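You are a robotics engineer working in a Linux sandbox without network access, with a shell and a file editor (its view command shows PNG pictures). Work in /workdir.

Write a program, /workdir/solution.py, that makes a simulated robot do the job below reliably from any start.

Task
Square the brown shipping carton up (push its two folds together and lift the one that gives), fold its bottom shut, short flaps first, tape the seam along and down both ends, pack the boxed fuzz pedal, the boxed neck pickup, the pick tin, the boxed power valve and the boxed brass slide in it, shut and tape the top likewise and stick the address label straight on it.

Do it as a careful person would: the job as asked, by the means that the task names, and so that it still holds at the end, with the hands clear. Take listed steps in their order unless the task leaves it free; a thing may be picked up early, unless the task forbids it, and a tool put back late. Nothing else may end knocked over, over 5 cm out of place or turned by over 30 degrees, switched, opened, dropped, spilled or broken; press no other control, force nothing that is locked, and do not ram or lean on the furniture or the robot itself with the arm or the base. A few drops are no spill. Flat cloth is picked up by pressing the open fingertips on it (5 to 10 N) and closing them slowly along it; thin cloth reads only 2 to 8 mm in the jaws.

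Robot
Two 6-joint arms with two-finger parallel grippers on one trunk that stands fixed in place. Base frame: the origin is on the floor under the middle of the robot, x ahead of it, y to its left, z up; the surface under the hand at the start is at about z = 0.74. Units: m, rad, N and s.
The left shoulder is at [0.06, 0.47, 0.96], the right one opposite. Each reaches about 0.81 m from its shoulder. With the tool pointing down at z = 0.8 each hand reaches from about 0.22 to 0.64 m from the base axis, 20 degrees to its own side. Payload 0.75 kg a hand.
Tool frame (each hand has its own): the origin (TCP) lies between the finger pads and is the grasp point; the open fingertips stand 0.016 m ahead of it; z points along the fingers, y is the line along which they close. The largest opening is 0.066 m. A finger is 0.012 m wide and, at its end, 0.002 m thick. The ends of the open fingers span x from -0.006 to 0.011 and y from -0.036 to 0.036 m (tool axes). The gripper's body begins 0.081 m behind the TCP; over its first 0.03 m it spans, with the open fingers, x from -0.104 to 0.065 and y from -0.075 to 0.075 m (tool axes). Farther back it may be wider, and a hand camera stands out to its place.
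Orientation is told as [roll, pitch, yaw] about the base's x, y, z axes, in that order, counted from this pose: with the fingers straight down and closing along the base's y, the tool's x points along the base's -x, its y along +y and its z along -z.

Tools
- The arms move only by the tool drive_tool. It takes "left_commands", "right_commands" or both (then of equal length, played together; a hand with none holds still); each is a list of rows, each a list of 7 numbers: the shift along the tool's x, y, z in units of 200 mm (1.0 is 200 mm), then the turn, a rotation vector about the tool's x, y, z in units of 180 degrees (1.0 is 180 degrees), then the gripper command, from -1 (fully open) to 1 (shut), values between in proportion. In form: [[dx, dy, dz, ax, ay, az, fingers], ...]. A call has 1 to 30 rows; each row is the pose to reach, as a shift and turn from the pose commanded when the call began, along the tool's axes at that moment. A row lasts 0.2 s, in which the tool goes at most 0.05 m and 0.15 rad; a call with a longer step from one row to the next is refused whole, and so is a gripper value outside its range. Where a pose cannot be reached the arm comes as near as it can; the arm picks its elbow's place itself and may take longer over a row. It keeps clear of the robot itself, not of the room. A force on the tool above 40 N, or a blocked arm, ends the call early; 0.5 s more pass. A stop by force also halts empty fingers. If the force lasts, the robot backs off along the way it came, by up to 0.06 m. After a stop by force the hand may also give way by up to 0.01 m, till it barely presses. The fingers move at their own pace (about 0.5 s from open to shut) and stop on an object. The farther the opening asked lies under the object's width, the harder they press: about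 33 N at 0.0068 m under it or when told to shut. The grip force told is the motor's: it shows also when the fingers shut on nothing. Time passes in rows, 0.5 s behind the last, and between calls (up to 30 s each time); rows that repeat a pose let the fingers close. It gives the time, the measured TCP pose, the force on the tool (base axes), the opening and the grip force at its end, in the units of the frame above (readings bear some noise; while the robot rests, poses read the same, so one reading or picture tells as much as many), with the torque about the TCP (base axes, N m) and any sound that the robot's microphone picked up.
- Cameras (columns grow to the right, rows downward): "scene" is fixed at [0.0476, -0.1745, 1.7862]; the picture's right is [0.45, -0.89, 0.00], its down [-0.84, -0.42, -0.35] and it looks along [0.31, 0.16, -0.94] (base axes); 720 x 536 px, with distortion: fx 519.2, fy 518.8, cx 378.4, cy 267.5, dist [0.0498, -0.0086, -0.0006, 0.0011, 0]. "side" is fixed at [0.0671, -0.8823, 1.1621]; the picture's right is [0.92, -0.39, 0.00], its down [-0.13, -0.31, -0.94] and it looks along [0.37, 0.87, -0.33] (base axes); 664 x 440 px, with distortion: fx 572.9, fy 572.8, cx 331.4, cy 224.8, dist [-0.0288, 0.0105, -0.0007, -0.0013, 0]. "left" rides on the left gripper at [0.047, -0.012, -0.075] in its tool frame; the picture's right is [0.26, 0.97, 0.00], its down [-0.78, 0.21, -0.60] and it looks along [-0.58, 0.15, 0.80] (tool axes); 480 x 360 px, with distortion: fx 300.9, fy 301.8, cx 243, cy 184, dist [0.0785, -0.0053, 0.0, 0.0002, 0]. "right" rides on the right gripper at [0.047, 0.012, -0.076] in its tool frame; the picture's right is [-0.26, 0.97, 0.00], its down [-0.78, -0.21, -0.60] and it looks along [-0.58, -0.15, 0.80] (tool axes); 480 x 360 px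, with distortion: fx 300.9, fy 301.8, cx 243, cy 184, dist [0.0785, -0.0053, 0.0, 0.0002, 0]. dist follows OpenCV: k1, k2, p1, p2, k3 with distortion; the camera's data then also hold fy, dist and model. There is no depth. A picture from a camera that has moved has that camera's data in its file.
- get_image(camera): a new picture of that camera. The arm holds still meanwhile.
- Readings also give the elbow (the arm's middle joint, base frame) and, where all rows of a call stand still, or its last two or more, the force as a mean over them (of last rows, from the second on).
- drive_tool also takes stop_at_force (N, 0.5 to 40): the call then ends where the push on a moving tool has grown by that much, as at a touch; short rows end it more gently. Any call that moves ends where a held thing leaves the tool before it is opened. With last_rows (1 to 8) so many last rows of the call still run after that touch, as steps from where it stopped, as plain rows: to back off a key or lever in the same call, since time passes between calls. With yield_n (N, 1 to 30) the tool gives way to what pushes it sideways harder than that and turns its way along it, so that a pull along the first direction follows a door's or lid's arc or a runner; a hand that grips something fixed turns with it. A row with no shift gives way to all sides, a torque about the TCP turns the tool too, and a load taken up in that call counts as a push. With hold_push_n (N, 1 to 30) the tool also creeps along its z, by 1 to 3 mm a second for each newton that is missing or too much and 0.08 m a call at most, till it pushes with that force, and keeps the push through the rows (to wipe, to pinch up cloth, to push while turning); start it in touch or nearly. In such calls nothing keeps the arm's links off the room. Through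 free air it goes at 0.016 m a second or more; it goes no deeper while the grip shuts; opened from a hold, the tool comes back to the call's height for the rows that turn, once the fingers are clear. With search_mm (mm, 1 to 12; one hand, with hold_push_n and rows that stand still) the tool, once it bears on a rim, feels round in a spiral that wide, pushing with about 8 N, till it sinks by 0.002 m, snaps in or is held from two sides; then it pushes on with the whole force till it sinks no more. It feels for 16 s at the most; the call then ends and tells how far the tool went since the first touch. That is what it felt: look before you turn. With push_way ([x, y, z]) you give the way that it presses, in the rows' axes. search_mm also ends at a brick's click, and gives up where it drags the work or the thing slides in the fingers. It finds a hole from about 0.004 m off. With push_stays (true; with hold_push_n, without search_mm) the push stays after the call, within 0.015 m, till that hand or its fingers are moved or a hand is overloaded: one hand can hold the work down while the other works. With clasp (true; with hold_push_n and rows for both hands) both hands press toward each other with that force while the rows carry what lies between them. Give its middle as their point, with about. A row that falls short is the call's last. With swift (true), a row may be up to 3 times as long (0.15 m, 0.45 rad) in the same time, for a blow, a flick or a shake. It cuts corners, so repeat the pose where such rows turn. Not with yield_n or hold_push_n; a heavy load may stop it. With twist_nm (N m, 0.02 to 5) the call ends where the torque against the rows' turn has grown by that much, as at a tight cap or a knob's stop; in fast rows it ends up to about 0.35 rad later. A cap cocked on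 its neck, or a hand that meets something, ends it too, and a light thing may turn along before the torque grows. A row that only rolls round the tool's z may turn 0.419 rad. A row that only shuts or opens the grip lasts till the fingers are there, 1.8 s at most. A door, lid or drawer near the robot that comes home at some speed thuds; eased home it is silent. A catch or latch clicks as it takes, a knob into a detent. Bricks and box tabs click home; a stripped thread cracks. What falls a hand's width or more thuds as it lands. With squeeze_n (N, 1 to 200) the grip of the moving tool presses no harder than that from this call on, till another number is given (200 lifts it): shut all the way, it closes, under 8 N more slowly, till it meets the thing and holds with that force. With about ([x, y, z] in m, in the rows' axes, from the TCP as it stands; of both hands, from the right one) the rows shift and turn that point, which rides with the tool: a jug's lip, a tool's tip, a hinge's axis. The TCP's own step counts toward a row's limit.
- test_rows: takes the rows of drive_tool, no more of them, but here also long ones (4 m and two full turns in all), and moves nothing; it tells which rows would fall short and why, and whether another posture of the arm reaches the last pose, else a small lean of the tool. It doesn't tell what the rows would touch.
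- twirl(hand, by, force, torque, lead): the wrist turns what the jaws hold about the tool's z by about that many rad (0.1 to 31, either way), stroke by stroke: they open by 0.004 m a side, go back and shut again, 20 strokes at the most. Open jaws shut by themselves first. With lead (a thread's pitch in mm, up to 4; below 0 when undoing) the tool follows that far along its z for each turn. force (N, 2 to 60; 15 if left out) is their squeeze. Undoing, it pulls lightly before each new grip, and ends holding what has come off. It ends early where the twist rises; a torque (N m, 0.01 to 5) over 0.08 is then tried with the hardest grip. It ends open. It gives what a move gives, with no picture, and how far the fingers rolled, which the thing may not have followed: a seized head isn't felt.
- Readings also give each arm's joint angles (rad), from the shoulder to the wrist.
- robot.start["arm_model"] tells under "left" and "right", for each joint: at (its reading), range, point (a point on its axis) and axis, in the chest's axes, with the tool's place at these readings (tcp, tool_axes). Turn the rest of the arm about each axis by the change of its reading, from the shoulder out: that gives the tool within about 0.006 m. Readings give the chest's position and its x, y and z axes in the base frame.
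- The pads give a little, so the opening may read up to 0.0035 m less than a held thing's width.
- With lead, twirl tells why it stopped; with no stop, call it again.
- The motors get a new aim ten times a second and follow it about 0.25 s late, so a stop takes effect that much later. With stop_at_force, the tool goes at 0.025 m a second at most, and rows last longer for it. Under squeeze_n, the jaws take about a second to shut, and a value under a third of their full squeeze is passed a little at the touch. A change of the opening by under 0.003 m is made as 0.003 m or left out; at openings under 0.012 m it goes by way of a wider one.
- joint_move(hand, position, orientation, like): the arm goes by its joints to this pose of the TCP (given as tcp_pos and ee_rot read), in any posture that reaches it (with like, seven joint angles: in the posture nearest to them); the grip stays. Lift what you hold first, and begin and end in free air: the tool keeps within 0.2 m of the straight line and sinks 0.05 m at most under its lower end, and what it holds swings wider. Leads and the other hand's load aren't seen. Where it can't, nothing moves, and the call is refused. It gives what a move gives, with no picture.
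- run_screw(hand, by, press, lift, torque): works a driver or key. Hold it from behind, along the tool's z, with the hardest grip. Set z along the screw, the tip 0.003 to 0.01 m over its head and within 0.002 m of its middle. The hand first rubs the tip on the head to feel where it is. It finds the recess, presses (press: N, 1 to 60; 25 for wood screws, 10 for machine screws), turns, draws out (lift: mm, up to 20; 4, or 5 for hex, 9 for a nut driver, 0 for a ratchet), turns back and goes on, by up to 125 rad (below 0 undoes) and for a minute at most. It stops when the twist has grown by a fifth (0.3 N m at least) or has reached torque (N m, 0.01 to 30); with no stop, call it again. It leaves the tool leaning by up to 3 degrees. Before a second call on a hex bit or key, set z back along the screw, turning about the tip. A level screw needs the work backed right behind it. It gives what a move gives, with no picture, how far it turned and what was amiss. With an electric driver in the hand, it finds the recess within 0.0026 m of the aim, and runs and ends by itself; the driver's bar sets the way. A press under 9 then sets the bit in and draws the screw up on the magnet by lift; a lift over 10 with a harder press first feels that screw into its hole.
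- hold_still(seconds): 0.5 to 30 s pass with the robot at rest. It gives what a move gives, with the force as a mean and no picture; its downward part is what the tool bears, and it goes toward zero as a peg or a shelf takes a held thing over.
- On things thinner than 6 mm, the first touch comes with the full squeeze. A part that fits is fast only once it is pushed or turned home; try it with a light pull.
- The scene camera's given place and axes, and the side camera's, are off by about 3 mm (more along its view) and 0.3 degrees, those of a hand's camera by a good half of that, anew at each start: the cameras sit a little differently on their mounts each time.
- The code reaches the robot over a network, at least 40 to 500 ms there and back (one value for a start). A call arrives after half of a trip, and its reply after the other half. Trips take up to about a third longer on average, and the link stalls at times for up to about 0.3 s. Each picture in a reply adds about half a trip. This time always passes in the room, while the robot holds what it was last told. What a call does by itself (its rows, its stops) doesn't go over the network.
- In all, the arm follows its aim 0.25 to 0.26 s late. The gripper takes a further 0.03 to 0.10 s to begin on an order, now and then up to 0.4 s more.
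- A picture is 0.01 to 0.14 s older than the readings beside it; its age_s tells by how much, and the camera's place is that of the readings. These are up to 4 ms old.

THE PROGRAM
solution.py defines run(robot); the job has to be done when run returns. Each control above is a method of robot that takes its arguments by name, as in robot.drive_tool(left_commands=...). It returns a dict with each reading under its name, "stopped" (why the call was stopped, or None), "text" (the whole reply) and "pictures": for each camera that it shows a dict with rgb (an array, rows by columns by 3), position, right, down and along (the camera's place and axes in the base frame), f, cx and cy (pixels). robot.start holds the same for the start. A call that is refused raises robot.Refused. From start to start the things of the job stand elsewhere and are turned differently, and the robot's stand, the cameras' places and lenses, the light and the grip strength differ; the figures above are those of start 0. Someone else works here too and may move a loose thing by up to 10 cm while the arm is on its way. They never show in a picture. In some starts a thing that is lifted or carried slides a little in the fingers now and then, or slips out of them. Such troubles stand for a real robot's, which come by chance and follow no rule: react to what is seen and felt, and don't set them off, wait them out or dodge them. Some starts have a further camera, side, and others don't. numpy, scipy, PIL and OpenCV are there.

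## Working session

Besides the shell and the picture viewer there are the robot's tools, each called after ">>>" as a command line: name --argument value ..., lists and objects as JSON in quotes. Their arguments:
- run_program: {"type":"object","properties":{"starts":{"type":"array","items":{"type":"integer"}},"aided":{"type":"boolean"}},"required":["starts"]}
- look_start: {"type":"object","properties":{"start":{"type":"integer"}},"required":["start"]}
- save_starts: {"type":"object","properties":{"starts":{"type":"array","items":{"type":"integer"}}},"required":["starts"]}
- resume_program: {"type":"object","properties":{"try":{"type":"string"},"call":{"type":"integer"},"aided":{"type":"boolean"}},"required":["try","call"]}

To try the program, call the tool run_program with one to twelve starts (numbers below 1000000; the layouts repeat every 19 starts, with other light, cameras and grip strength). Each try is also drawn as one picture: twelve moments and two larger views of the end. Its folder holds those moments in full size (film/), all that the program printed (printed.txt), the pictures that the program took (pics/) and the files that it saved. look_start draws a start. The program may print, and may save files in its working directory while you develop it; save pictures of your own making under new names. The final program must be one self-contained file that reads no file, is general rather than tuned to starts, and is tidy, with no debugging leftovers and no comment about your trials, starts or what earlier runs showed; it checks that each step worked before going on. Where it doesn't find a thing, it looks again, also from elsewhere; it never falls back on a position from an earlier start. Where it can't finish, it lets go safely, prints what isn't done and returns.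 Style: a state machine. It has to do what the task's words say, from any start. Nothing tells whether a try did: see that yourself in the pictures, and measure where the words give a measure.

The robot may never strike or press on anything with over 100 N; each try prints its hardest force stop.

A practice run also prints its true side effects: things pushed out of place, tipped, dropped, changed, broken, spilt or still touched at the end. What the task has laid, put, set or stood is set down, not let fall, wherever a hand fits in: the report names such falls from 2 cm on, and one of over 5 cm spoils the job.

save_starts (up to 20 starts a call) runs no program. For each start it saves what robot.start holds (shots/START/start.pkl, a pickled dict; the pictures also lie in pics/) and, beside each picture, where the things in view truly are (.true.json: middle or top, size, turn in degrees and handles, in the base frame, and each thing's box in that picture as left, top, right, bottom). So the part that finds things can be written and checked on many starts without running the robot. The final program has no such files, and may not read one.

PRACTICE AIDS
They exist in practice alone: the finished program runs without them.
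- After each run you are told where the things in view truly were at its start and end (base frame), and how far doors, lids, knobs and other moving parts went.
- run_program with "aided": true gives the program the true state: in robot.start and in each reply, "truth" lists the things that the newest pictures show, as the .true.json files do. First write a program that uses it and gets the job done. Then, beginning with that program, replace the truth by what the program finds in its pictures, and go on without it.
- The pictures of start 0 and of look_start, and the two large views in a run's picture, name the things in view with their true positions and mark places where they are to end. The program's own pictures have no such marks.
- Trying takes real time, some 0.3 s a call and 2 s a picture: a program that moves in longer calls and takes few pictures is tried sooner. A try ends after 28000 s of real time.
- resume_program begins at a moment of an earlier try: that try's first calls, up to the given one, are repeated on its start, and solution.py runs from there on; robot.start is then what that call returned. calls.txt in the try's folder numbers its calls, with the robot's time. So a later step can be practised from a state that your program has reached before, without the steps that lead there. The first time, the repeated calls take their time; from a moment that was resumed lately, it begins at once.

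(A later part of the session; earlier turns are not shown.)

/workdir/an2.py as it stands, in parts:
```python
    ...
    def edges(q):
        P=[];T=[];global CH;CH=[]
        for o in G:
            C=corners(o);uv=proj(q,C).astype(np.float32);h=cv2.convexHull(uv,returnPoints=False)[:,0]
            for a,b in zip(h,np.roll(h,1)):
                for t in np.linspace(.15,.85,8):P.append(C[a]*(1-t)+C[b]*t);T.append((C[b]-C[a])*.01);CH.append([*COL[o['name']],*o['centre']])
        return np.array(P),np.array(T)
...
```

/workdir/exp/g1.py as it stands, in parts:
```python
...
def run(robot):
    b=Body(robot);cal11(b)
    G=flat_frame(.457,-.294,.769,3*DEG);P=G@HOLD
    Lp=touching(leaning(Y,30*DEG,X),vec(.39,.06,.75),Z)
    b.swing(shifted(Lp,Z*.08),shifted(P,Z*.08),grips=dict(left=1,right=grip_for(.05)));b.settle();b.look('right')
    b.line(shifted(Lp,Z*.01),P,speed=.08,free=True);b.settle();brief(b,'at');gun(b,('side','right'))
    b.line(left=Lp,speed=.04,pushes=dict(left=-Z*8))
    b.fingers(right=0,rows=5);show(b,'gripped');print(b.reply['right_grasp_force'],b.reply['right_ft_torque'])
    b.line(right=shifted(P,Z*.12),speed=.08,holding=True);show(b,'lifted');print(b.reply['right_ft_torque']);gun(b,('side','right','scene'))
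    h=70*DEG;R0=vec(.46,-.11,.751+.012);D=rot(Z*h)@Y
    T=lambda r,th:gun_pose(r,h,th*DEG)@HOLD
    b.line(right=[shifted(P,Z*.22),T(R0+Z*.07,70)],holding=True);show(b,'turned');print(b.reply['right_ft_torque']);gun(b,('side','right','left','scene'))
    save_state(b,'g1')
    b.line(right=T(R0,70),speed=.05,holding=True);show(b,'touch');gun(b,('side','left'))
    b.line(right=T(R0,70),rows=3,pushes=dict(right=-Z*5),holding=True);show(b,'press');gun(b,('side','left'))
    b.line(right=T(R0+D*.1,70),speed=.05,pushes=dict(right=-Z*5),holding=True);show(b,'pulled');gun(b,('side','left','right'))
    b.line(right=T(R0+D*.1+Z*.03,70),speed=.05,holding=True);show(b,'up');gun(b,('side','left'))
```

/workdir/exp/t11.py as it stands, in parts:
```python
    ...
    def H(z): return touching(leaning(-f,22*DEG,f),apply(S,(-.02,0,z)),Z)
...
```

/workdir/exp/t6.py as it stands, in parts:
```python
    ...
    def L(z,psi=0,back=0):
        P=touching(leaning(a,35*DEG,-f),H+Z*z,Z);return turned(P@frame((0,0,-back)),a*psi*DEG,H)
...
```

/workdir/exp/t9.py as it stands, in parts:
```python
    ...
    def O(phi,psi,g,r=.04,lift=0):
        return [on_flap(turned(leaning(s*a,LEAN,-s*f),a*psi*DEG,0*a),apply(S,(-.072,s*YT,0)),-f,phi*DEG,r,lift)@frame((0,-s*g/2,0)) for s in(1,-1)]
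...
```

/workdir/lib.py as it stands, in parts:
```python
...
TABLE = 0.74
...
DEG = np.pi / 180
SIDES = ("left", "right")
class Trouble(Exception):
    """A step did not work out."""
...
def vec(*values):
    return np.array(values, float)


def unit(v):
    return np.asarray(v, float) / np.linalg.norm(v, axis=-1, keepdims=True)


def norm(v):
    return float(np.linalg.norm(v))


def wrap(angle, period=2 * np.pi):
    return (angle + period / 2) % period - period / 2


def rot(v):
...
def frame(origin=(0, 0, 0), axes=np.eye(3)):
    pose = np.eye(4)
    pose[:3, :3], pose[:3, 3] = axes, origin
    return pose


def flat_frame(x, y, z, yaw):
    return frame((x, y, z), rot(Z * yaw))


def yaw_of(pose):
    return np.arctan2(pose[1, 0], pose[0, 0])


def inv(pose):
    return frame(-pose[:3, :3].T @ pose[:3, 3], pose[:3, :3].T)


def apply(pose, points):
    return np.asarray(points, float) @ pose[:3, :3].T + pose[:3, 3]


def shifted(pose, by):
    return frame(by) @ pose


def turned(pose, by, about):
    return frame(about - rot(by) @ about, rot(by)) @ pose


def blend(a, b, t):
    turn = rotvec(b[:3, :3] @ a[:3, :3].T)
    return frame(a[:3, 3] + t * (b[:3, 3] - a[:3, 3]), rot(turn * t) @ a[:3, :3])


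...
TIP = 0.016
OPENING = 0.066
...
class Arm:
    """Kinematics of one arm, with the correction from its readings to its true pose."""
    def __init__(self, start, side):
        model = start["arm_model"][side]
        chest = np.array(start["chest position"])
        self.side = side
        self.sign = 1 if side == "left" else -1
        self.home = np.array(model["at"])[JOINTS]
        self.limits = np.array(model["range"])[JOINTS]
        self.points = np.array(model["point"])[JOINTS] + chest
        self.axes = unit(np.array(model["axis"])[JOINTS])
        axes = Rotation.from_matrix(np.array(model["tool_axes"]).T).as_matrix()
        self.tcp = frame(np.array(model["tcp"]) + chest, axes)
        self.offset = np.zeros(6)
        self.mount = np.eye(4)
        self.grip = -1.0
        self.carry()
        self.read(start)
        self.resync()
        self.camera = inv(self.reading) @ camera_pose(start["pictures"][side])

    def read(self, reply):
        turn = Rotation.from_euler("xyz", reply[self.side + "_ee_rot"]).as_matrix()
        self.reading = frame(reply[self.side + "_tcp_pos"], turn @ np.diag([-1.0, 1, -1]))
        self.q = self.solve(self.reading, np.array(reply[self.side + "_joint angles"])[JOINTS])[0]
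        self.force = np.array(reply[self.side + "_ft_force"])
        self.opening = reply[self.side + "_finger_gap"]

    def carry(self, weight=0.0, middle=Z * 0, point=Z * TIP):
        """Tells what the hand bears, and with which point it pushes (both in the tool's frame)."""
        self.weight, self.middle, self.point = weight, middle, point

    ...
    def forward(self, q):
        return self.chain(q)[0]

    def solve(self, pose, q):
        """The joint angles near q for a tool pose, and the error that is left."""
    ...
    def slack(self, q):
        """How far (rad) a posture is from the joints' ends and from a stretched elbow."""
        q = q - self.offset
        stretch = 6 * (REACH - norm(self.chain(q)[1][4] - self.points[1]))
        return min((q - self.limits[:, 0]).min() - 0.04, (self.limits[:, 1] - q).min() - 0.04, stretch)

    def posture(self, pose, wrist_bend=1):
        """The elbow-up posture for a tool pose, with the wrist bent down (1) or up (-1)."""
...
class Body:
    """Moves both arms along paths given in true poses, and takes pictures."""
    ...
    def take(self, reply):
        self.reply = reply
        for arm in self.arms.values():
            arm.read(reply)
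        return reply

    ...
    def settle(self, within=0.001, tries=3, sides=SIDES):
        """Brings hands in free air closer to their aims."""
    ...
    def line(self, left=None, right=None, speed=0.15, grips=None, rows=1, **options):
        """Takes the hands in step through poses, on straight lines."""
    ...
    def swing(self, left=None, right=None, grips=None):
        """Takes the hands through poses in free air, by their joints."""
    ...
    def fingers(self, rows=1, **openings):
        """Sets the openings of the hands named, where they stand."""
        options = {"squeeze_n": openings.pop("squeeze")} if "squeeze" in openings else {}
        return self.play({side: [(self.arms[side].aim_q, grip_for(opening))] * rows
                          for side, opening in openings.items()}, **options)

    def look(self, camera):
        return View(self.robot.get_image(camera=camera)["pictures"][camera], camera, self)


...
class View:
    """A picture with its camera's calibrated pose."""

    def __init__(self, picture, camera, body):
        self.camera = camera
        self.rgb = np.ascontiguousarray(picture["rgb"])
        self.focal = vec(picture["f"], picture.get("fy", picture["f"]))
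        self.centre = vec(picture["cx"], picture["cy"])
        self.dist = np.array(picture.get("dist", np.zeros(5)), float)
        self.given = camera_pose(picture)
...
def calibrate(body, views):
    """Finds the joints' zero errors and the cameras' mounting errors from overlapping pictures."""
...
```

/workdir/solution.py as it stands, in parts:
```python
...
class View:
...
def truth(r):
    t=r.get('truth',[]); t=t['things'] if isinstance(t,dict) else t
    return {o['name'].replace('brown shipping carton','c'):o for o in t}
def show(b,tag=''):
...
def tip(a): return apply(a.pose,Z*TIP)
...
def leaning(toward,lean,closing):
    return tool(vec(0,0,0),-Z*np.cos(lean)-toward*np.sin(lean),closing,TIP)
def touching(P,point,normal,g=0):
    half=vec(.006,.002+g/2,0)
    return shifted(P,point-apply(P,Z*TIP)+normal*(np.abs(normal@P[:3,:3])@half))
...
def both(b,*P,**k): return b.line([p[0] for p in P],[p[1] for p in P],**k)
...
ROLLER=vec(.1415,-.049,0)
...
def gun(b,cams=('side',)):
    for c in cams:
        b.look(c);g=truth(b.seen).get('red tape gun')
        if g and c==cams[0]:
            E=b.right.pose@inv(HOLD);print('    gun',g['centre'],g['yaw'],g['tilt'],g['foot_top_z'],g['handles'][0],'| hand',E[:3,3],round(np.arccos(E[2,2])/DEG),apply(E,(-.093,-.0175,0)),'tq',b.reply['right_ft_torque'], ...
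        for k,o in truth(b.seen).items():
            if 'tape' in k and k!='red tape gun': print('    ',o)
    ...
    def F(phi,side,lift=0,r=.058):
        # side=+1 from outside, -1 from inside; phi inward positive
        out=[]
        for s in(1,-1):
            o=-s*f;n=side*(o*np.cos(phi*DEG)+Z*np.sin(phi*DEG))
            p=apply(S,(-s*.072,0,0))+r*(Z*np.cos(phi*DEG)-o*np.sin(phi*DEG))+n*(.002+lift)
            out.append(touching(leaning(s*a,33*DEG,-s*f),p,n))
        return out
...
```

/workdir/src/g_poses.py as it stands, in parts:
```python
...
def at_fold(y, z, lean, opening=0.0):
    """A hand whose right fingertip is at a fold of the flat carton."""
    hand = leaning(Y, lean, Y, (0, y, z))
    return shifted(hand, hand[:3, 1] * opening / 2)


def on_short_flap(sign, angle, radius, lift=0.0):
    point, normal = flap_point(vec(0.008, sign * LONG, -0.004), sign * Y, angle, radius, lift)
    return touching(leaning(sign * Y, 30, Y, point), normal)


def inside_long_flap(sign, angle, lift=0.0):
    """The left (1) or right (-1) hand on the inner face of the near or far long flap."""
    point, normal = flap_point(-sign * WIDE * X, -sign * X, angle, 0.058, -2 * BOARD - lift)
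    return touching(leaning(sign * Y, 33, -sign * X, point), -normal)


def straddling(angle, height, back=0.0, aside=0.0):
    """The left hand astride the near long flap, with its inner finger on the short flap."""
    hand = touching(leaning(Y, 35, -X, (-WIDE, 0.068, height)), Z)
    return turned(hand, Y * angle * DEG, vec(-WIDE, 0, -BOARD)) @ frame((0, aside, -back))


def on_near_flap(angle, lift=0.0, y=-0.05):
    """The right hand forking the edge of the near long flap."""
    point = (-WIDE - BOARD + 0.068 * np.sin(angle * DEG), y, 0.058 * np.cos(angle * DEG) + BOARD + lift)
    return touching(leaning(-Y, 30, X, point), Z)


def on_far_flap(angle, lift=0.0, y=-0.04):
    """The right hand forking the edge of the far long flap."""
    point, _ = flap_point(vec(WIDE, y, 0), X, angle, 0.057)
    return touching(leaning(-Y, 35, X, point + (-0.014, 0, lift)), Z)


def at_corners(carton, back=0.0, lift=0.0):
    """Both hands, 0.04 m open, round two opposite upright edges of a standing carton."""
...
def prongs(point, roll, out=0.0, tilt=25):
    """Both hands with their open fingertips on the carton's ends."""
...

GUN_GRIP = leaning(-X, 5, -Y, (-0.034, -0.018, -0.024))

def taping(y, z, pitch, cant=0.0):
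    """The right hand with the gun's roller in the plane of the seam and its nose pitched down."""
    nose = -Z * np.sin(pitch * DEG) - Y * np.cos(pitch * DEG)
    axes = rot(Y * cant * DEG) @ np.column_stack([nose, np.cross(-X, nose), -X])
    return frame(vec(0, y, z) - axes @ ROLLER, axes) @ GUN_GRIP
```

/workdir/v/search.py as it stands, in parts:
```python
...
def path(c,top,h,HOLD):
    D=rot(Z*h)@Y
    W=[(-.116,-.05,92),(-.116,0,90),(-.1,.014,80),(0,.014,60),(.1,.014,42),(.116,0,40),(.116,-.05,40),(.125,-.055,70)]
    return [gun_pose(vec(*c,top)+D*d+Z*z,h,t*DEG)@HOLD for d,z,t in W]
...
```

```bash
cd /workdir && cat > src/f_sight.py <<'E'


class Sight:
    def __init__(self, body):
        self.body = body
E
cat > src/h_job.py <<'E'


# ---------------------------------------------------------------- the job

LOOK_ROUND = [(0.34, -0.69, 2.46, 0.05, 1.23, -0.14), (-0.04, -0.39, 2.25, 0.02, 1.01, -1.54),
              (0.36, 0.27, 1.58, 0.19, 1.40, -1.08), (0.69, 0.16, 1.85, -0.58, 0.58, -0.18),
              (0.64, 0.21, 1.73, 0.55, 0.67, 0.37), (0.79, 0.23, 1.62, -0.13, 0.88, 0.36),
              (1.15, -0.07, 2.02, -0.27, 1.49, 1.00), (1.09, -0.05, 1.94, -0.29, 1.02, 2.39),
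              (0.93, -0.33, 2.17, -0.02, 1.04, 1.65)]
TAPING_YAW = 65 * DEG
# Where each of the goods goes in the carton: across, along, and on which other one.
PACKING = {"pickup": (-0.026, 0.040, None), "slide": (-0.024, -0.050, None), "pedal": (0.031, 0.025, None),
           "valve": (-0.028, 0.040, "pickup"), "tin": (0.028, 0.025, "pedal")}


def down(**forces):
    return {side: -Z * force for side, force in forces.items()}


class Job:
    """The state machine: each state does one step and returns the next state."""

    def __init__(self, robot):
        self.body = Body(robot)
        self.left, self.right = self.body.left, self.body.right
        self.sight = Sight(self.body)
        self.end = "bottom"
        self.to_pack = list(PACKING)
        self.tray = self.spot = self.carton = self.gun = None

    def watch(self):
        """Brings both hands up to where their cameras look at the work spot from either side."""
        x, y = self.spot
        self.body.swing(*(leaning(sign * Y, 10, sign * X, (x - 0.06, y + sign * 0.33, 1.05)) for sign in (1, -1)))

    def standing(self):
        self.watch()
        self.carton = self.sight.standing(self.carton)
        return self.carton

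    # ------------------------------------------------------------ erecting

    def survey(self):
        body = self.body
        body.swing(*(leaning(Y, 0, Y, (0.27, sign * 0.58, 1.06)) for sign in (1, -1)),
                   openings=dict(left=OPENING, right=OPENING))
        views = [body.look("scene")]
        for angles in LOOK_ROUND:
            body.swing(vec(*angles), vec(*angles))
            views += [body.look(side) for side in SIDES]
        self.agreed = calibrate(body, views)
        self.tray = self.sight.tray(views)
        x, y = self.tray[:2, 3]
        self.spot = vec(max(0.38, x - 0.06), np.clip(0, y - 0.375, y - 0.255))
        return self.centre

    def centre(self):
        """Slides the flat carton to the middle between the tray and the tape gun."""
        body = self.body
        self.watch()
        flat = self.carton = self.sight.flat(self.carton)
        x, y = self.tray[:2, 3]
        goal = flat_frame(max(0.33, x - 0.04), y - 0.305, TABLE, 0)
        miss = inv(goal) @ flat
        if abs(miss[0, 3]) < 0.015 and abs(miss[1, 3]) < 0.005 and abs(yaw_of(miss)) < 3 * DEG:
            return self.square

        def on_top(carton, lift=0.0):
            return [carton @ leaning(sign * Y, 12, Y, (0.02, sign * 0.11, 0.009 + lift)) for sign in (1, -1)]

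        body.swing(*on_top(flat, 0.12), openings=dict(left=0, right=0))
        body.both(on_top(flat, 0.02), free=True)
        body.both(on_top(flat), speed=0.05, rows=4, pushes=down(left=4, right=4))
        body.both(*(on_top(blend(flat, goal, t)) for t in (0.25, 0.5, 0.75, 1)), speed=0.08,
                  pushes=down(left=4, right=4))
        body.both(on_top(goal, 0.02), on_top(goal, 0.1), free=True)
        self.carton = goal
        return self.centre

    def square(self):
        """Pushes the folds together, lifts the right one, and leans the tube over so that it stays square."""
        body, flat = self.body, self.carton @ frame((-0.015, 0, 0))
        along, fork = flat[:3, 1], 0.026

        def hands(y_left, z_left, y_right, z_right, opening=0.0, lean=22):
            return flat @ at_fold(y_left, z_left, lean), flat @ at_fold(y_right, z_right, -15, opening)

        def apart(by, z):
            return hands(FLAT + by, z, -FLAT - by, z)

        body.swing(*apart(0.01, 0.12), openings=dict(left=0, right=0))
        body.both(apart(0.01, 0.06), free=True)
        body.both(apart(0.01, 0.012), speed=0.1, free=True)
        body.both(apart(0.01, -0.003), speed=0.03)
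        low, high = self.left.tip[2] - TABLE + 0.0012, self.right.tip[2] - TABLE + 0.0078
        body.both(hands(FLAT + 0.01, low + 0.004, -FLAT - 0.01, high + 0.012), speed=0.05, free=True)
        body.both(hands(FLAT + 0.008, low + 0.003, -FLAT - 0.007, high + 0.008, fork), speed=0.05, free=True,
                  openings=dict(right=fork))
        body.both(hands(FLAT + 0.007, low, -FLAT - 0.006, high, fork), speed=0.02, free=True)
        body.settle(0.0007)
        fork = self.right.opening
        body.both(hands(FLAT - 0.002, low, -FLAT + 0.006, high, fork), speed=0.02)
        y_left = apply(inv(flat), self.left.tip)[1]
        y_right = apply(inv(flat) @ self.right.pose, (0, -fork / 2, TIP))[1]
        for angle, force in ((2, 8), (4, 15), (7, 17), (11, 17), (16, 14), (23, 11), (32, 8), (45, 6),
                             (60, 5), (75, 4), (90, 4)):
            cos, sin = np.cos(angle * DEG), np.sin(angle * DEG)
            inward, downward = unit(vec(0.2 + 0.14 * cos, 0.14 * sin)) * force
            body.both(hands(y_left - 0.12 * (1 - cos), low, y_right + 0.02 * (1 - cos), high + 0.14 * sin - 0.005,
                            fork, np.interp(angle, (55, 88), (22, 43))), speed=0.08, rows=3,
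                      pushes=dict(left=-along * inward - Z, right=along * inward - Z * downward))
        top = flat @ at_fold(y_right + 0.02, high + 0.139, 4, fork)
        body.line(right=top, rows=5, pushes=dict(right=along - Z * 7))
        body.line(left=[shifted(self.left.aim, along * 0.02 + Z * 0.03), shifted(self.left.aim, along * 0.09 + Z * 0.2)],
                  free=True)

        def over(angle):
            hand = turned(top, flat[:3, 0] * (angle - 88) * DEG / 2, apply(top, Z * TIP))
            return shifted(hand, 0.14 * (along * (np.cos(88 * DEG) - np.cos(angle * DEG)) + Z * (np.sin(angle * DEG) - 1)))

        body.line(right=[over(94), over(100)], speed=0.06, pushes=dict(right=along * 2 - Z * 3))
        body.line(right=[over(angle) for angle in range(106, 137, 6)], speed=0.06, pushes=dict(right=along * 2 - Z * 3))
        body.line(right=[shifted(self.right.pose, Z * 0.03 - along * 0.02),
                         shifted(self.right.pose, Z * 0.09 - along * 0.1)], speed=0.05)
        self.carton = self.carton @ frame((0, y_left - 0.12 - LONG - BOARD, 0))
        return self.stand_up

    def tip_over(self, core, outline, point, roll, turn):
        """Clasps the carton by its ends, gives it a quarter turn about its seam and sets it down at the work spot."""
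        body = self.body
        goal = flat_frame(*self.spot, TABLE, 0)

        def hands(pose, out=0.0, lift=0.0):
            return [shifted(pose @ hand, Z * lift) for hand in prongs(point, roll, out)]

        def tipped(share):
            pose = blend(core, goal, share) @ frame(axes=rot(Y * turn * DEG * share))
            return shifted(pose, Z * (TABLE - apply(pose, outline)[:, 2].min()))

        def squeeze(pose, force):
            return dict(left=-pose[:3, 1] * force, right=pose[:3, 1] * force)

        body.swing(*(arm.posture(hand, -1) for arm, hand in zip((self.left, self.right), hands(core, 0.09, 0.2))),
                   openings=dict(left=0.044, right=0.044))
        body.both(hands(core, 0.045, 0.1), free=True)
        body.both(hands(core, 0.022), free=True)
        body.settle()
        body.both(hands(core), speed=0.03, pushes=squeeze(core, 2))
        body.both(hands(core), rows=3, pushes=squeeze(core, 6))
        body.both(*(hands(tipped(share), lift=0.015) for share in np.linspace(0, 1, 7)), pushes=squeeze(goal, 6))
        body.both(hands(tipped(1), lift=-0.002), speed=0.04, pushes=squeeze(goal, 6))
        body.both(hands(tipped(1), 0.02), speed=0.05, free=True)
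        body.both(hands(tipped(1), 0.04, 0.03), hands(tipped(1), 0.09, 0.18), free=True)

    def stand_up(self):
        """Stands the squared tube on its top flaps."""
        self.watch()
        lying, slant = self.sight.lying(self.carton)
        core = lying @ frame((0, -0.1 / np.tan(slant), WIDE + BOARD))
        outline = [(x * (DEEP + FLAP), 0, z * (WIDE + BOARD)) for x in (1, -1) for z in (1, -1)]
        self.tip_over(core, outline, vec(0, 0, 0.034), -45, 90)
        self.carton = flat_frame(*self.spot, RIMS["bottom"], 0)
        return self.fold

    def lay_down(self):
        """Lays the carton on its side, the taped bottom toward the robot."""
        core = self.standing() @ frame((0, 0, -DEEP))
        outline = [(x * (WIDE + BOARD), 0, z) for x in (1, -1) for z in (DEEP + BOARD, -DEEP - FLAP)]
        self.tip_over(core, outline, vec(0.034, 0, 0), 45, -90)
        self.carton = flat_frame(*self.spot, TABLE, 0)
        return self.set_upright

    def set_upright(self):
        self.watch()
        core = self.sight.lying(self.carton)[0] @ frame((0, 0, WIDE + BOARD))
        outline = [(x, 0, z * (WIDE + BOARD)) for x in (-DEEP - BOARD, DEEP + FLAP) for z in (1, -1)]
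        self.tip_over(core, outline, vec(0.031, 0, 0.044), 65, -90)
        self.end, self.carton = "top", flat_frame(*self.spot, RIMS["top"], 0)
        return self.spread

    # ------------------------------------------------------------ closing

    def fold(self):
        """Folds the short flaps in, then the near long flap and the far one over them."""
        body, stand = self.body, self.standing()
        across, along = stand[:3, 0], stand[:3, 1]
        near, far = self.sight.long_flaps
        most = 120 if self.end == "bottom" else 105

        def move(left=(), right=(), **options):
            body.line(*([stand @ hand for hand in path] or None for path in (left, right)), **options)

        def short_flaps(angle, radius, lift=0.0):
            return [stand @ on_short_flap(sign, angle, radius, lift) for sign in (1, -1)]

        body.swing(*(shifted(hand, Z * 0.05) for hand in short_flaps(0, 0.055, 0.08)), openings=dict(left=0, right=0))
        body.both(short_flaps(0, 0.055, 0.03), free=True)
        body.settle()
        body.both(*(short_flaps(angle, 0.055 - angle / 8000) for angle in np.linspace(0, most, 9)), speed=0.08,
                  pushes=down(left=3, right=3))
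        move([on_short_flap(1, 90, 0.045, 0.002), on_short_flap(1, 55, 0.05, 0.02)],
             [on_short_flap(-1, most - 12, 0.042)], speed=0.12, pushes=down(right=3))

        move([shifted(on_short_flap(1, 55, 0.05, 0.02), Y * 0.06), shifted(straddling(near, 0.05), Y * 0.07),
              straddling(near, 0.045)], openings=dict(left=0.03), free=True)
        body.settle(sides=["left"])
        move([straddling(near, -0.007)], speed=0.06, pushes=down(left=4))
        move([straddling(12, -0.007), straddling(25, -0.007)], speed=0.08, openings=dict(left=[0.02, 0.014]),
             pushes=down(left=4))
        move([straddling(27, -0.006)], rows=5, openings=dict(left=0), pushes=down(left=4), squeeze_n=20)
        move([straddling(40, -0.006), straddling(52, -0.006)], speed=0.08, pushes=down(left=4))

        move(right=[on_short_flap(-1, 90, 0.042, 0.01), shifted(on_short_flap(-1, 90, 0.042, 0.07), -Y * 0.03),
                    on_near_flap(48, 0.05, -0.1), on_near_flap(48, 0.035)], openings=dict(right=0.028), free=True)
        body.settle(sides=["right"])
        move(right=[on_near_flap(48, 0.003)], speed=0.05)
        move(right=[on_near_flap(50)], rows=4, openings=dict(right=0.014), pushes=down(right=4))
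        move([straddling(50, -0.006, aside=0.006)], rows=4, openings=dict(left=0.02))
        move([straddling(50, -0.006, 0.09, 0.003)], speed=0.06)
        move(right=[on_near_flap(angle) for angle in (60, 70, 80, 92)], speed=0.06, pushes=down(right=8))

        holding = touching(leaning(Y, 25, Y, (-0.035, 0.045, 0)), Z)
        body.line(left=[shifted(self.left.aim, Z * 0.04), stand @ shifted(holding, Z * 0.04)], openings=dict(left=0),
                  free=True)
        body.settle(sides=["left"])
        move([holding], speed=0.06, pushes=down(left=8))
        body.line(right=[shifted(self.right.aim, Z * 0.09), stand @ on_far_flap(far - 8, 0.04),
                         stand @ on_far_flap(far - 8, 0.03)], openings=dict(right=0.028), free=True)
        body.settle(sides=["right"])
        move(right=[on_far_flap(far - 8)], speed=0.06)
        for angles, push in ((np.linspace(far, 30, 4), -across * 4), ((45, 60), -across * 3 - Z * 4), ((75, 90), -Z * 7)):
            move(right=[on_far_flap(angle) for angle in angles], speed=0.06, pushes=dict(right=push))
        move([shifted(holding, by) for by in ((-0.01, 0, 0.03), (-0.03, 0, 0.06), (0, 0.1, 0.1))],
             [on_far_flap(60, 0.003), on_far_flap(40, 0.02), on_far_flap(40, 0.06, -0.14)], speed=0.1, free=True)
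        return self.turn_to_tape

    def turn(self, yaw):
        """Turns the standing carton by two of its edges."""
        body, stand = self.body, self.standing()
        goal = flat_frame(*self.spot, RIMS[self.end], yaw)
        body.swing(*at_corners(stand, 0.05, 0.06), openings=dict(left=0.04, right=0.04))
        body.both(at_corners(stand, 0.025), free=True)
        body.settle()
        body.both(at_corners(stand, -0.001), speed=0.05)
        body.both(*(at_corners(blend(stand, goal, share), -0.001) for share in np.linspace(0, 1, 9)[1:]), speed=0.12)
        body.both(at_corners(goal, 0.03), at_corners(goal, 0.05, 0.12), free=True)
        self.carton = goal

    def turn_to_tape(self):
        self.turn(TAPING_YAW)
        return self.tape

    def turn_back(self):
        self.turn(0)
        return self.lay_down

    def take_gun(self):
        body = self.body
        self.gun = self.sight.gun(self.gun)
        grip = self.gun @ GUN_GRIP
        body.swing(right=[shifted(grip, Z * 0.2), shifted(grip, Z * 0.08)], openings=dict(right=0.04))
        body.settle(sides=["right"])
        body.line(right=grip, speed=0.08, free=True)
        body.settle(sides=["right"])
        body.fingers(self.right, 0, rows=5, squeeze_n=200)
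        self.right.carry(4.0, apply(inv(GUN_GRIP), (0.02, 0, 0)), apply(inv(GUN_GRIP), ROLLER))
        body.line(right=shifted(grip, Z * 0.3), speed=0.12, holding=True)

    def return_gun(self):
        body, grip = self.body, self.gun @ GUN_GRIP
        body.swing(right=shifted(grip, Z * 0.3))
        body.line(right=shifted(grip, Z * 0.03), speed=0.12, holding=True)
        self.right.carry()
        body.line(right=grip, speed=0.04, rows=5)
        body.fingers(self.right, 0.04, rows=4)
        body.line(right=shifted(grip, Z * 0.2), speed=0.1, free=True)

    def tape(self):
        """Holds the flaps shut and runs the gun up the far end, along the seam and down the near end."""
        body, stand = self.body, self.standing()
        along = stand[:3, 1]
        end, top = LONG + 0.0015 + ROLLER_RADIUS, 0.0015 + ROLLER_RADIUS
        astride = stand @ touching(leaning(Y, 42, X, (0, 0.075, 0)), Z)
        beside = stand @ touching(leaning(X, 38, Y, (0.057, 0.02, 0)), Z)
        body.swing(left=[shifted(astride, Z * 0.14 + along * 0.03), shifted(astride, Z * 0.07)],
                   openings=dict(left=OPENING))
        body.settle(sides=["left"])
        body.line(left=[shifted(astride, Z * 0.04), astride], speed=0.06, openings=dict(left=[OPENING, 0.04]),
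                  pushes=down(left=8))
        self.take_gun()

        def roll(*places, push=Z * 0, speed=0.05, **options):
            body.line(right=[stand @ taping(*place) for place in places], pushes=dict(right=stand[:3, :3] @ push),
                      holding=True, speed=speed, **options)

        def lay(place, normal, way):
            """Presses the next stretch of tape on, harder and farther on till it is heard to come off the roll."""
            self.stretches += 1
            for force, on in ((4.5, 0), (5.5, 0.008), (7, 0.014), (8, -0.01), (10, 0.01)):
                if body.sounds.count("rip") >= self.stretches:
                    return
                roll(np.add(place, np.r_[way[1:] * on, 0, 0]), push=way * 1.5 - normal * force, rows=3)
            if body.sounds.count("rip") < self.stretches:
                raise Trouble("the tape does not take")

        ready = shifted(stand @ taping(-0.14, 0.06 + RIMS["bottom"] - RIMS[self.end], 88), -stand[:3, 0] * 0.1)
        body.swing(right=self.right.posture(ready, -1))
        roll((-0.14, 0.02, 88), (-0.135, -0.045, 88), speed=0.12)
        body.sounds, self.stretches = [], 0
        for z in (-0.045, -0.015):
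            lay((-end, z, 88, 0), -Y, Z)
        roll((-end - 0.004, 0, 88), (-end, top + 0.004, 86), (-0.1, top + 0.005, 85))
        for y in (-0.089, -0.059, -0.03, 0):
            lay((y, top, 75 - 100 * y, 0), Z, Y)
        body.line(left=shifted(astride, Z * 0.03 + along * 0.02), speed=0.06)
        body.swing(left=[shifted(astride, Z * 0.07 + along * 0.06 + stand[:3, 0] * 0.1),
                         shifted(beside, Z * 0.04 + stand[:3, 0] * 0.03)])
        body.line(left=shifted(beside, Z * 0.015), free=True)
        body.settle(sides=["left"])
        body.line(left=beside, speed=0.05, pushes=down(left=10))
        for y in (0.03, 0.059, 0.089):
            lay((y, top, 75 - 300 * y, 0), Z, Y)
        roll((0.1, top + 0.005, 42), (end + 0.002, top, 36), (end + 0.006, -0.008, 33, 8))
        for z in (-0.015, -0.043):
            lay((end, z, 33, 8), Y, -Z)
        roll((0.14, -0.035, 35, 8), (0.15, 0.03, 45), (0.15, 0.1, 55), speed=0.1)
        body.line(left=[shifted(beside, Z * 0.04), shifted(beside, Z * 0.15 + stand[:3, 0] * 0.12)], free=True)
        roll((0, 0.1 + RIMS["bottom"] - RIMS[self.end], 75), speed=0.15)
        body.line(right=ready, holding=True)
        self.return_gun()
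        return self.turn_back if self.end == "bottom" else self.label

    # ------------------------------------------------------------ packing

    def spread(self):
        """Bends the long top flaps outward, so that a hand fits in."""
        body, stand = self.body, self.standing()

        def flaps(angle, lift=0.0):
            return [stand @ inside_long_flap(sign, angle, lift) for sign in (1, -1)]

        body.swing(*(shifted(hand, Z * 0.06) for hand in flaps(0, 0.02)), openings=dict(left=0, right=0))
        body.both(flaps(0, 0.02), free=True)
        body.settle()
        body.both(*(flaps(-angle) for angle in np.linspace(0, 80, 7)), speed=0.08, pushes=down(left=3, right=3))
        body.both(flaps(-55), flaps(-30, 0.005), [shifted(hand, Z * 0.08) for hand in flaps(-20, 0.01)], speed=0.1,
                  free=True)
        return self.pack

    def pack(self):
        """Takes the next of the goods from the tray and sets it down in the carton."""
        body, arm, stand = self.body, self.left, self.standing()
        name = self.to_pack[0]
        length, width, height = GOODS[name]
        x, y, under = PACKING[name]
        floor = TABLE + 0.006 + (GOODS[under][2] if under else 0)
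        place = stand @ frame((x, y, floor + height - RIMS["top"]))
        grip = leaning(-np.sign(y) * Y, (abs(y) - 0.025) / 0.11 / DEG, np.sign(y) * X, (0, 0, -0.014))
        good = self.sight.good(name, self.tray)
        hands = [good @ flat_frame(0, 0, 0, yaw * DEG) @ grip for yaw in (90, -90)]
        postures = [arm.posture(hand) for hand in hands]
        hand = hands[int(np.argmax([-9 if q is None else min(arm.slack(q), 0.3) - 0.05 * abs(q[5]) for q in postures]))]
        wide = min(OPENING, width + 0.018)
        body.swing(left=[shifted(hand, Z * 0.16), shifted(hand, Z * 0.05)], openings=dict(left=wide))
        body.settle(sides=["left"])
        body.line(left=hand, speed=0.08, free=True)
        body.settle(sides=["left"])
        body.fingers(arm, 0, rows=6, squeeze_n=12)
        body.line(left=shifted(hand, Z * 0.22), holding=True)
        tilt = np.sign(x) * (0 if under else 9) * DEG
        hand = shifted(place @ frame(axes=rot(-Y * tilt)) @ grip, Z * (0.003 + abs(tilt) * width / 2))
        above = place @ shifted(grip, (-x / 2, 0, RIMS["top"] + FLAP + 0.02 - floor))
        body.swing(left=above)
        body.line(left=shifted(hand, Z * 0.05), holding=True, free=True)
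        body.line(left=hand, speed=0.06, holding=True)
        body.fingers(arm, min(OPENING, width + 0.009), rows=4)
        body.line(left=[shifted(hand, Z * 0.05), above], speed=0.1)
        self.to_pack.pop(0)
        return self.pack if self.to_pack else self.fold

    # ------------------------------------------------------------ labelling

    def label(self):
        return None
E
cat > src/i_run.py <<'E'


def run(robot):
    job = Job(robot)
    state = job.survey
    while state:
        state = state()
E
cat > exp/aid.py <<'E'

import pickle,base64,zlib,traceback,os
STATE=None;FROM=None;UNTIL=None;TRUE=True;VERB=0
np.set_printoptions(precision=3,suppress=True,linewidth=200)
LOG=open('log.txt','w');NAMES=dict(pickup='boxed neck pickup',slide='boxed brass slide',pedal='boxed fuzz pedal',valve='boxed power valve',tin='pick tin')
def log(*a): print(*a,file=LOG);LOG.flush()
def say(*a): print(*a);log(*a)
def truth(r):
    t=r.get('truth',[]); t=t['things'] if isinstance(t,dict) else t
    return {o['name'].replace('brown shipping carton','c'):o for o in t}
def flaps(T): return ' '.join('%s=%.0f'%(k[2:].replace(' flap','').replace(' bottom','B').replace(' top','T').replace(' wall','W'),o['now']) for k,o in sorted(T.items()) if 'now' in o and abs(o['now'])>.6)
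class Spy:
    def __init__(s,r): s.r=r;s.n=0;s.T={};s.start=r.start;s.Refused=r.Refused;s.t=r.start['time_s']
    def get_image(s,camera):
        s.n+=1;r=s.r.get_image(camera=camera);s.T.update(truth(r));s.last=truth(r);return r
    def __getattr__(s,k):
        def f(**kw):
            r=getattr(s.r,k)(**kw);s.n+=1;s.t=r.get('time_s',s.t)
            if 'left_tcp_pos' in r:
                fr=[x for x in traceback.extract_stack() if x.name not in('f','play','line','both','swing','settle','fingers','move','roll')][-1]
                log('%3d %6.1f %s:%d'%(s.n,s.t,fr.name,fr.lineno),*['| %s F%s g%.4f'%(np.array(r[a+'_tcp_pos']),np.array(r[a+'_ft_force']).round(0),r[a+'_finger_gap']) for a in SIDES if a+'_commands' in kw],r.get('heard',''),r['stopped'] or '')
            return r
        return f
def peek(job,tag='',cams=('scene','side')):
    R=job.body.robot;R.T={}
    for c in cams:
        if c!='side' or 'side' in job.cams: R.get_image(c)
    c=R.T.get('c',{});say('  @',R.n,tag,flaps(R.T),'|',c.get('centre'),c.get('yaw'),c.get('tilt'));return R.T
def views_with_truth(sight,kind,cams=('scene','left','right'),guess=None):
    R=sight.body.robot;R.T={};V=[sight.body.look(c) for c in cams]
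    if sight.side: R.get_image('side')
    if not os.environ.get('DRY'): pickle.dump(dict(kind=kind,views=[vars(v) for v in V],truth=R.T,guess=guess,q={s:(a.q+a.offset,a.opening) for s,a in sight.body.arms.items()}),open('see_%05d_%s.pkl'%(R.t*10,kind),'wb'))
    return R.T
def near_yaw(yaw,guess): return yaw_of(guess)+wrap(yaw-yaw_of(guess),np.pi)
def rack_of(T):
    w=[o['now'] for k,o in T.items() if k in('c left wall','c right wall')];return w[0]*DEG if w else np.pi/2
class TrueSight:
    long_flaps=(0,0)
    def __init__(s,body): s.body=body;s.side='side' in body.robot.start['pictures']
    def tray(s,views):
        o=views_with_truth(s,'tray',('scene',))['order tray'];return flat_frame(*o['centre'][:2],TABLE,0)
    def flat(s,guess):
        c=views_with_truth(s,'flat',guess=guess)['c'];F=flat_frame(*c['centre'][:2],TABLE,(c['yaw']+90)*DEG)@frame((0,-.07,0));say('  flat',F[:2,3],round(yaw_of(F)/DEG));return F
    def lying(s,guess):
        T=views_with_truth(s,'lying',guess=guess);c=T['c'];F=flat_frame(*c['centre'][:2],TABLE,near_yaw((c['yaw']+90)*DEG,guess));say('  lying',F[:2,3],round(yaw_of(F)/DEG),flaps(T),'off',(inv(guess)@F)[:2,3],c['centre'][2],c['tilt']);return F,rack_of(T)
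    def standing(s,guess):
        T=views_with_truth(s,'standing',guess=guess);c=T['c'];F=flat_frame(*c['centre'][:2],guess[2,3],near_yaw((c['yaw']+90)*DEG,guess));up=guess[2,3]<.88
        r=rack_of(T);F=F@frame(.072*vec(np.sin(r)*(-1 if up else 1),-np.cos(r),0))
        e='top' if up else 'bottom';n=[T.get('c %s %s flap'%(k,e),{}).get('now',0) for k in(('back','front') if up else('front','back'))];s.long_flaps=tuple(min(0,v) for v in n)
        say('  standing',F[:2,3],round(yaw_of(F)/DEG),flaps(T),'off',(inv(guess)@F)[:2,3],c['centre'][2],c['tilt']);return F
    def gun(s,guess):
        o=views_with_truth(s,'gun',('scene','right'))['red tape gun'];say('  gun',o['centre'],o['yaw'],o['tilt']);return flat_frame(*o['centre'][:2],.769,o['yaw']*DEG)
    def good(s,name,tray):
        o=views_with_truth(s,'good_'+name,('scene',))[NAMES[name]];return flat_frame(*o['centre'][:2],o['foot_top_z'][1],o['yaw']*DEG)
    def label(s,guess):
        o=views_with_truth(s,'label',('scene','right'))['address label'];return flat_frame(*o['centre'],(o['yaw']+90)*DEG)
def dump(job,state):
    b=job.body;R=b.robot;b.robot=None;rep=b.reply;b.reply=None
    d=dict(job={k:v for k,v in vars(job).items() if k not in('body','left','right','sight')},body={k:v for k,v in vars(b).items() if k not in('left','right','arms')},arms={s:vars(a) for s,a in b.arms.items()},sight={k:v for k,v in vars(job.sight).items() if k not in('body','views')},state=state,t=R.t)
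    if not os.environ.get('DRY'): pickle.dump(d,open('st_%05d_%s.pkl'%(round(R.t*10),state),'wb'))
    b.robot=R;b.reply=rep
def load(R):
    d=pickle.loads(zlib.decompress(base64.b64decode(STATE)));job=Job.__new__(Job);b=job.body=Body.__new__(Body);vars(b).update(d['body']);b.robot=R;b.arms={}
    for s in SIDES:
        a=Arm.__new__(Arm);vars(a).update(d['arms'][s]);b.arms[s]=a;setattr(b,s,a);setattr(job,s,a)
    vars(job).update(d['job']);job.sight=Sight.__new__(Sight);vars(job.sight).update(d['sight']);job.sight.body=b;b.take(R.start);return job,d['state']
def run(robot):
    global Sight
    if TRUE: Sight=TrueSight
    R=Spy(robot)
    if STATE: job,name=load(R)
    else: job,name=Job(R),'survey';job.cams=list(robot.start['pictures'])
    state=getattr(job,FROM or name);first=True
    while state:
        dump(job,state.__name__)
        if UNTIL and not first and state.__name__ in UNTIL.split(): break
        say('==',state.__name__,R.t);first=False
        if os.environ.get('DRY'): robot.state=state.__name__;robot.job=job
        try: state=state()
        except Trouble as e:
            say('TROUBLE',e,[(x.name,x.lineno) for x in traceback.extract_tb(e.__traceback__)][1:3]);peek(job)
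            if os.environ.get('DRY'): raise
            break
    if hasattr(job,'agreed') and not STATE: say('agreed',job.agreed,*[a.offset/DEG for a in job.body.arms.values()])
E
cat > build.py <<'E'
# build.py            -> final solution.py
# build.py aid [exp/x.py] [st=run/prefix] [FROM=.. UNTIL=.. TRUE=0]
import sys,glob,base64,zlib,pickle,os
s=''.join(open(f).read() for f in sorted(glob.glob('src/*.py')))
open('lib.py','w').write(s)
if len(sys.argv)>1:
    s+='\n'+open('exp/aid.py').read()
    for a in sys.argv[2:]:
        if a.startswith('st='):
            r,n=a[3:].split('/');f=sorted(glob.glob('runs/%s*/st_*%s*.pkl'%(r,n)))[0];d=pickle.load(open(f,'rb'))
            s+='\nSTATE=%r\n'%base64.b64encode(zlib.compress(open(f,'rb').read()))
            calls=[l.split() for l in open(os.path.dirname(f)+'/calls.txt')]
            print(f,'-> resume',os.path.basename(os.path.dirname(f)),'call',[c[0] for c in calls if abs(float(c[1])-d['t'])<.051 and c[3]!='get_image'])
        elif '=' in a:
            k,v=a.split('=');s+='\n%s=%r\n'%(k,int(v) if v.isdigit() else v)
        else: s+='\n'+open(a).read()
open('solution.py','w').write(s)
E
cat > dry.py <<'E'
# dry.py [starts...] : run solution.py (aid build) against an ideal kinematic robot and report clearances
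import pickle,sys,io,contextlib,traceback,os,collections
import numpy as np
from scipy.spatial.transform import Rotation
os.environ['DRY']='1';src=open('solution.py').read();LAY=pickle.load(open('layouts.pkl','rb'));os.chdir('v')
LIM=float(os.environ.get('LIM',.006))
def boxpts(x,y,z,n=(3,3,2)): return np.array(np.meshgrid(*[np.linspace(*r,k) for r,k in zip((x,y,z),n)])).reshape(3,-1).T
def hand(g):
    P={}
    P['finger']=np.array([(sx*w,s*(g/2+t*k),-b) for b,w,t in((-.016,.006,.002),(-.003,.0095,.006),(.01,.013,.01),(.035,.021,.02),(.05,.025,.023),(.078,.025,.023)) for s in(1,-1) for sx in(1,0,-1) for k in(0,1)])
    P['rail']=boxpts((-.017,.017),(-.075,.075),(-.1,-.078),(2,11,2))
    P['d405']=boxpts((-.115,-.05),(-.03,.03),(-.135,-.095),(4,3,2));P['cam']=boxpts((.045,.065),(-.025,.025),(-.095,-.072),(2,3,2))
    P['wrist']=boxpts((-.035,.035),(-.035,.035),(-.23,-.1),(2,2,5));return P
def sdbox(p,c,h):
    d=np.abs(p-c)-h;return np.linalg.norm(np.maximum(d,0),axis=1)+np.minimum(d.max(1),0)
def sdcyl(p,c,r,h):
    d=np.c_[np.linalg.norm(p[:,:2]-c[:2],axis=1)-r,np.abs(p[:,2]-c[2])-h];return np.linalg.norm(np.maximum(d,0),axis=1)+np.minimum(d.max(1),0)
A=np.array
def one(start):
    ns={};exec(compile(src,'solution.py','exec'),ns);F=ns['flat_frame'];ap=ns['apply'];inv=ns['inv'];DEG=ns['DEG']
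    st=pickle.load(open('../shots/%s/start.pkl'%start,'rb'));L=LAY[int(start)]
    T=A(L['order tray']['centre'][:2]) if 'order tray' in L else A(L['address label']['centre'][:2])+(.068,.722)
    g=L.get('red tape gun');G=F(*g['centre'][:2],.769,g['yaw']*DEG) if g else F(T[0]+.01,T[1]-.57,.769,4*DEG)
    goods={n:F(T[0]+x,T[1]+y,.744+ns['GOODS'][n][2],w*DEG) for n,x,y,w in(('pedal',.085,.035,-88),('pickup',.002,.04,-93),('tin',-.08,.05,-85),('valve',.065,-.063,1),('slide',-.065,-.052,-4))}
    card=F(T[0]+.275,T[1]-.26,.74,9.5*DEG)@ns['frame'](axes=ns['rot'](A([0,12*DEG,0])))
    gunpts=np.r_[[(.038+.054*np.cos(a),.011+.054*np.sin(a),z) for a in np.arange(0,6.28,.4) for z in(-.028,.028)],boxpts((.13,.153),(-.061,-.037),(-.028,.028),(2,2,2)),boxpts((-.153,-.025),(-.029,-.007),(-.012,.012),(5,2,2))]
    def gunsd(p):
        p=ap(inv(G),p);return np.minimum.reduce([sdcyl(p,A([.038,.011,0]),.054,.029),sdcyl(p,A([.1415,-.049,0]),.012,.028),sdbox(p,A([-.089,-.018,0]),A([.064,.011,.012])),sdbox(p,A([.06,-.025,0]),A([.075,.02,.029]))])
    obst={'table':lambda p:sdbox(p,A([T[0]+.31,0,.64]),A([.5,2,.1])),'platform':lambda p:sdbox(p,A([-.12,0,.745]),A([.3,.8,.1])),'tray':lambda p:sdbox(p,A([*T,.746]),A([.135,.11,.006])),
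          'feeder':lambda p:sdbox(p,A([T[0]-.03,T[1]-.722,.777]),A([.059,.06,.0375])),'card':lambda p:sdbox(ap(inv(card),p),A([.01,0,.2]),A([.01,.22,.2]))}
    worst={}
    class Dry:
        long_flaps=(0,0)
        def __init__(s,b): pass
        def tray(s,*a): return F(*T,.74,0)
        def flat(s,guess):
            c=L.get('brown shipping carton');return guess if guess is not None else F(*c['centre'][:2],.74,(c['yaw']+90)*DEG)@ns['frame']((0,-.07,0)) if c else F(T[0],T[1]-.33,.74,.2)
        def lying(s,guess): return guess,(79 if f.state=='stand_up' else 90)*DEG
        def standing(s,guess): s.long_flaps=(-40,-40) if f.state=='fold' and f.job.end=='top' else(0,0);return guess
        def gun(s,*a): return G
        def good(s,n,*a): return goods[n]
        def label(s,*a): return F(T[0]-.068,T[1]-.722,.815,0)
    ns['TrueSight']=Dry;ns['calibrate']=lambda b,v:{'left':999,'right':999,'scene':999};ns['TRUE']=1
    class Fake:
        Refused=ValueError
        def __init__(s):
            s.arms={k:ns['Arm'](st,k) for k in ns['SIDES']};s.t=0;s.g={k:.066 for k in s.arms};s.calls=0;s.state=''
            if ns.get('STATE'):
                import zlib,base64;d=pickle.loads(zlib.decompress(base64.b64decode(ns['STATE'])))['arms']
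                for k,a in s.arms.items(): a.q=d[k]['q'];s.g[k]=d[k]['opening'];a.offset=d[k]['offset']
            s.start={**st,**s.reply()}
        def reply(s):
            r={'stopped':None,'time_s':round(s.t,1),'text':'','heard':'rip snap'}
            for k,a in s.arms.items():
                P=a.forward(a.q);r[k+'_tcp_pos']=P[:3,3];r[k+'_ee_rot']=Rotation.from_matrix(P[:3,:3]@np.diag([-1.,1,-1])).as_euler('xyz')
                r[k+'_joint angles']=np.insert(a.q,2,0);r[k+'_ft_force']=np.zeros(3);r[k+'_finger_gap']=s.g[k];r[k+'_grasp_force']=0;r[k+'_ft_torque']=np.zeros(3)
            return r
        def note(s,key,d):
            fr=[x for x in traceback.extract_stack() if x.filename=='solution.py' and x.name not in('f','play','line','both','swing','settle','fingers','move','roll','lay')][-1]
            key=(s.state+('T' if s.job.end=='top' else ''),)+key
            if d<worst.get(key,(9,))[0]: worst[key]=(d,fr.lineno)
        def check(s):
            job=s.job;H={k:{n:ap(a.forward(a.q+a.offset),p) for n,p in hand(s.g[k]).items()} for k,a in s.arms.items()};O=dict(obst)
            held=job.right.weight>3
            if held: H['right']['gun']=ap(s.arms['right'].forward(s.arms['right'].q+s.arms['right'].offset)@inv(ns['GUN_GRIP']),gunpts)
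            else: O['gun']=gunsd
            for n in job.to_pack: O[n]=lambda p,n=n:sdbox(ap(inv(goods[n]),p),A([0,0,-ns['GOODS'][n][2]/2]),A(ns['GOODS'][n])/2)
            if job.carton is not None and job.carton[2,3]>.8 and s.state in('fold','tape','turn_to_tape','turn_back','label'):
                C=job.carton;O['carton']=lambda p:sdbox(ap(inv(C),p),A([0,0,-.1]),A([.074,.104,.1]))
            for k in H:
                for n,p in H[k].items():
                    for o,sd in O.items():
                        if n=='finger' and(o in('table','carton') or o=='gun' and s.state=='tape' or s.state=='pack' and o in('tray',job.to_pack[0])) or n=='gun' and o=='table': continue
                        d=sd(p).min()
                        if d<LIM: s.note((k[0],n,o),d)
            a,b=(np.vstack(list(H[k].values())) for k in H)
            if np.linalg.norm(a.mean(0)-b.mean(0))<.4:
                d=np.linalg.norm(a[:,None]-b[None],axis=2).min()
                if d<LIM+.012: s.note(('hands',),d-.012)
        def drive_tool(s,left_commands=None,right_commands=None,**o):
            s.calls+=1;P={k:a.forward(a.q) for k,a in s.arms.items()};rows={k:r for k,r in(('left',left_commands),('right',right_commands)) if r};n=len(list(rows.values())[0])
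            for i in range(n):
                for k in rows:
                    a=s.arms[k];r=rows[k][i];q,e=a.solve(P[k]@ns['frame'](A(r[:3])*.2,ns['rot'](A(r[3:6])*np.pi)),a.q);j=abs(q-a.q).max();a.q=q;s.g[k]=(1-r[6])*.033
                    if s.state=='pack' and k=='left' and r[6]==1: s.g[k]=ns['GOODS'][s.job.to_pack[0]][1]
                    if k=='right' and s.state=='tape' and r[6]==1: s.g[k]=.022
                    if j>.45: s.note((k[0],'jump'),-j)
                    sl=a.slack(q+a.offset)
                    if sl<.03: s.note((k[0],'slack',str((q/DEG).round().astype(int)[2:]) if 0 else ''),sl)
                s.check()
            s.t+=n*.2+.7;return s.reply()
        def get_image(s,camera): return {'pictures':{camera:st['pictures'].get(camera,st['pictures']['scene'])},'truth':[]}
        def test_rows(s,**k): return {'text':''}
        def hold_still(s,seconds): return s.reply()
    f=Fake()
    try:
        with contextlib.redirect_stdout(io.StringIO()): ns['run'](f)
        print('start',start,T,'dry ok: %.0f s, %d calls'%(f.t,f.calls))
    except Exception:
        print('start',start,T,f.state,''.join([l for l in traceback.format_exc().splitlines(True) if '^^' not in l and '~~' not in l][-7:]),{k:(a.q*57.3).round() for k,a in f.arms.items()})
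    by=collections.defaultdict(list)
    for k,(d,l) in worst.items(): by[k[0]].append('%s %.0f@%d'%('-'.join(k[1:]),d*1e3,l))
    for k,v in by.items(): print('   ',k,'; '.join(v))
for s in sys.argv[1:] or['11']: one(s)
E
python3 build.py aid && time python3 dry.py 11
```

```text
start 11 [0.43  0.272] pack   File "solution.py", line 1100, in run
    try: state=state()
  File "solution.py", line 1002, in pack
    body.swing(left=above)
  File "solution.py", line 344, in swing
    raise Trouble(f"the {side} hand cannot reach its goal")
Trouble: the left hand cannot reach its goal
 {'left': array([ 27.,  11.,  87.,  -7.,  84., -65.]), 'right': array([ 21., -15., 106.,   9.,  86., -69.])}
    square l-finger-tray 5@729
    fold l-rail-carton 2@847
    tape r-gun-carton -29@940; r-jump -751@957
    lay_down r-jump -510@772
    set_upright r-rail-gun 1@777
    spreadT r-slack- 14@974
real	0m10.306s
user	0m10.143s
sys	0m0.267s
```

```bash
cd /workdir
python3 - <<'E'
s=open('dry.py').read()
s=s.replace("for s in sys.argv[1:] or['11']: one(s)","for s in sys.argv[1:] or['11']: one(s)\nif os.environ.get('SRC','1')=='1':\n    for l in sorted(SEEN): print(l,src.split('\\n')[l-1].strip()[:90])")
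s=s.replace("A=np.array\n","A=np.array;SEEN=set()\n").replace("by[k[0]].append('%s %.0f@%d'%('-'.join(k[1:]),d*1e3,l))","by[k[0]].append('%s %.0f@%d'%('-'.join(k[1:]),d*1e3,l));SEEN.add(l)")
open('dry.py','w').write(s)
E
for l in 940 957 772 777 974; do sed -n ${l}p solution.py; done
```

```text
            lay((-end, z, 88, 0), -Y, Z)
        roll((0, 0.1 + RIMS["bottom"] - RIMS[self.end], 75), speed=0.15)
        body.swing(*(arm.posture(hand, -1) for arm, hand in zip((self.left, self.right), hands(core, 0.09, 0.2))),
        body.both(hands(core), speed=0.03, pushes=squeeze(core, 2))
        body.both(*(flaps(-angle) for angle in np.linspace(0, 80, 7)), speed=0.08, pushes=down(left=3, right=3))
```

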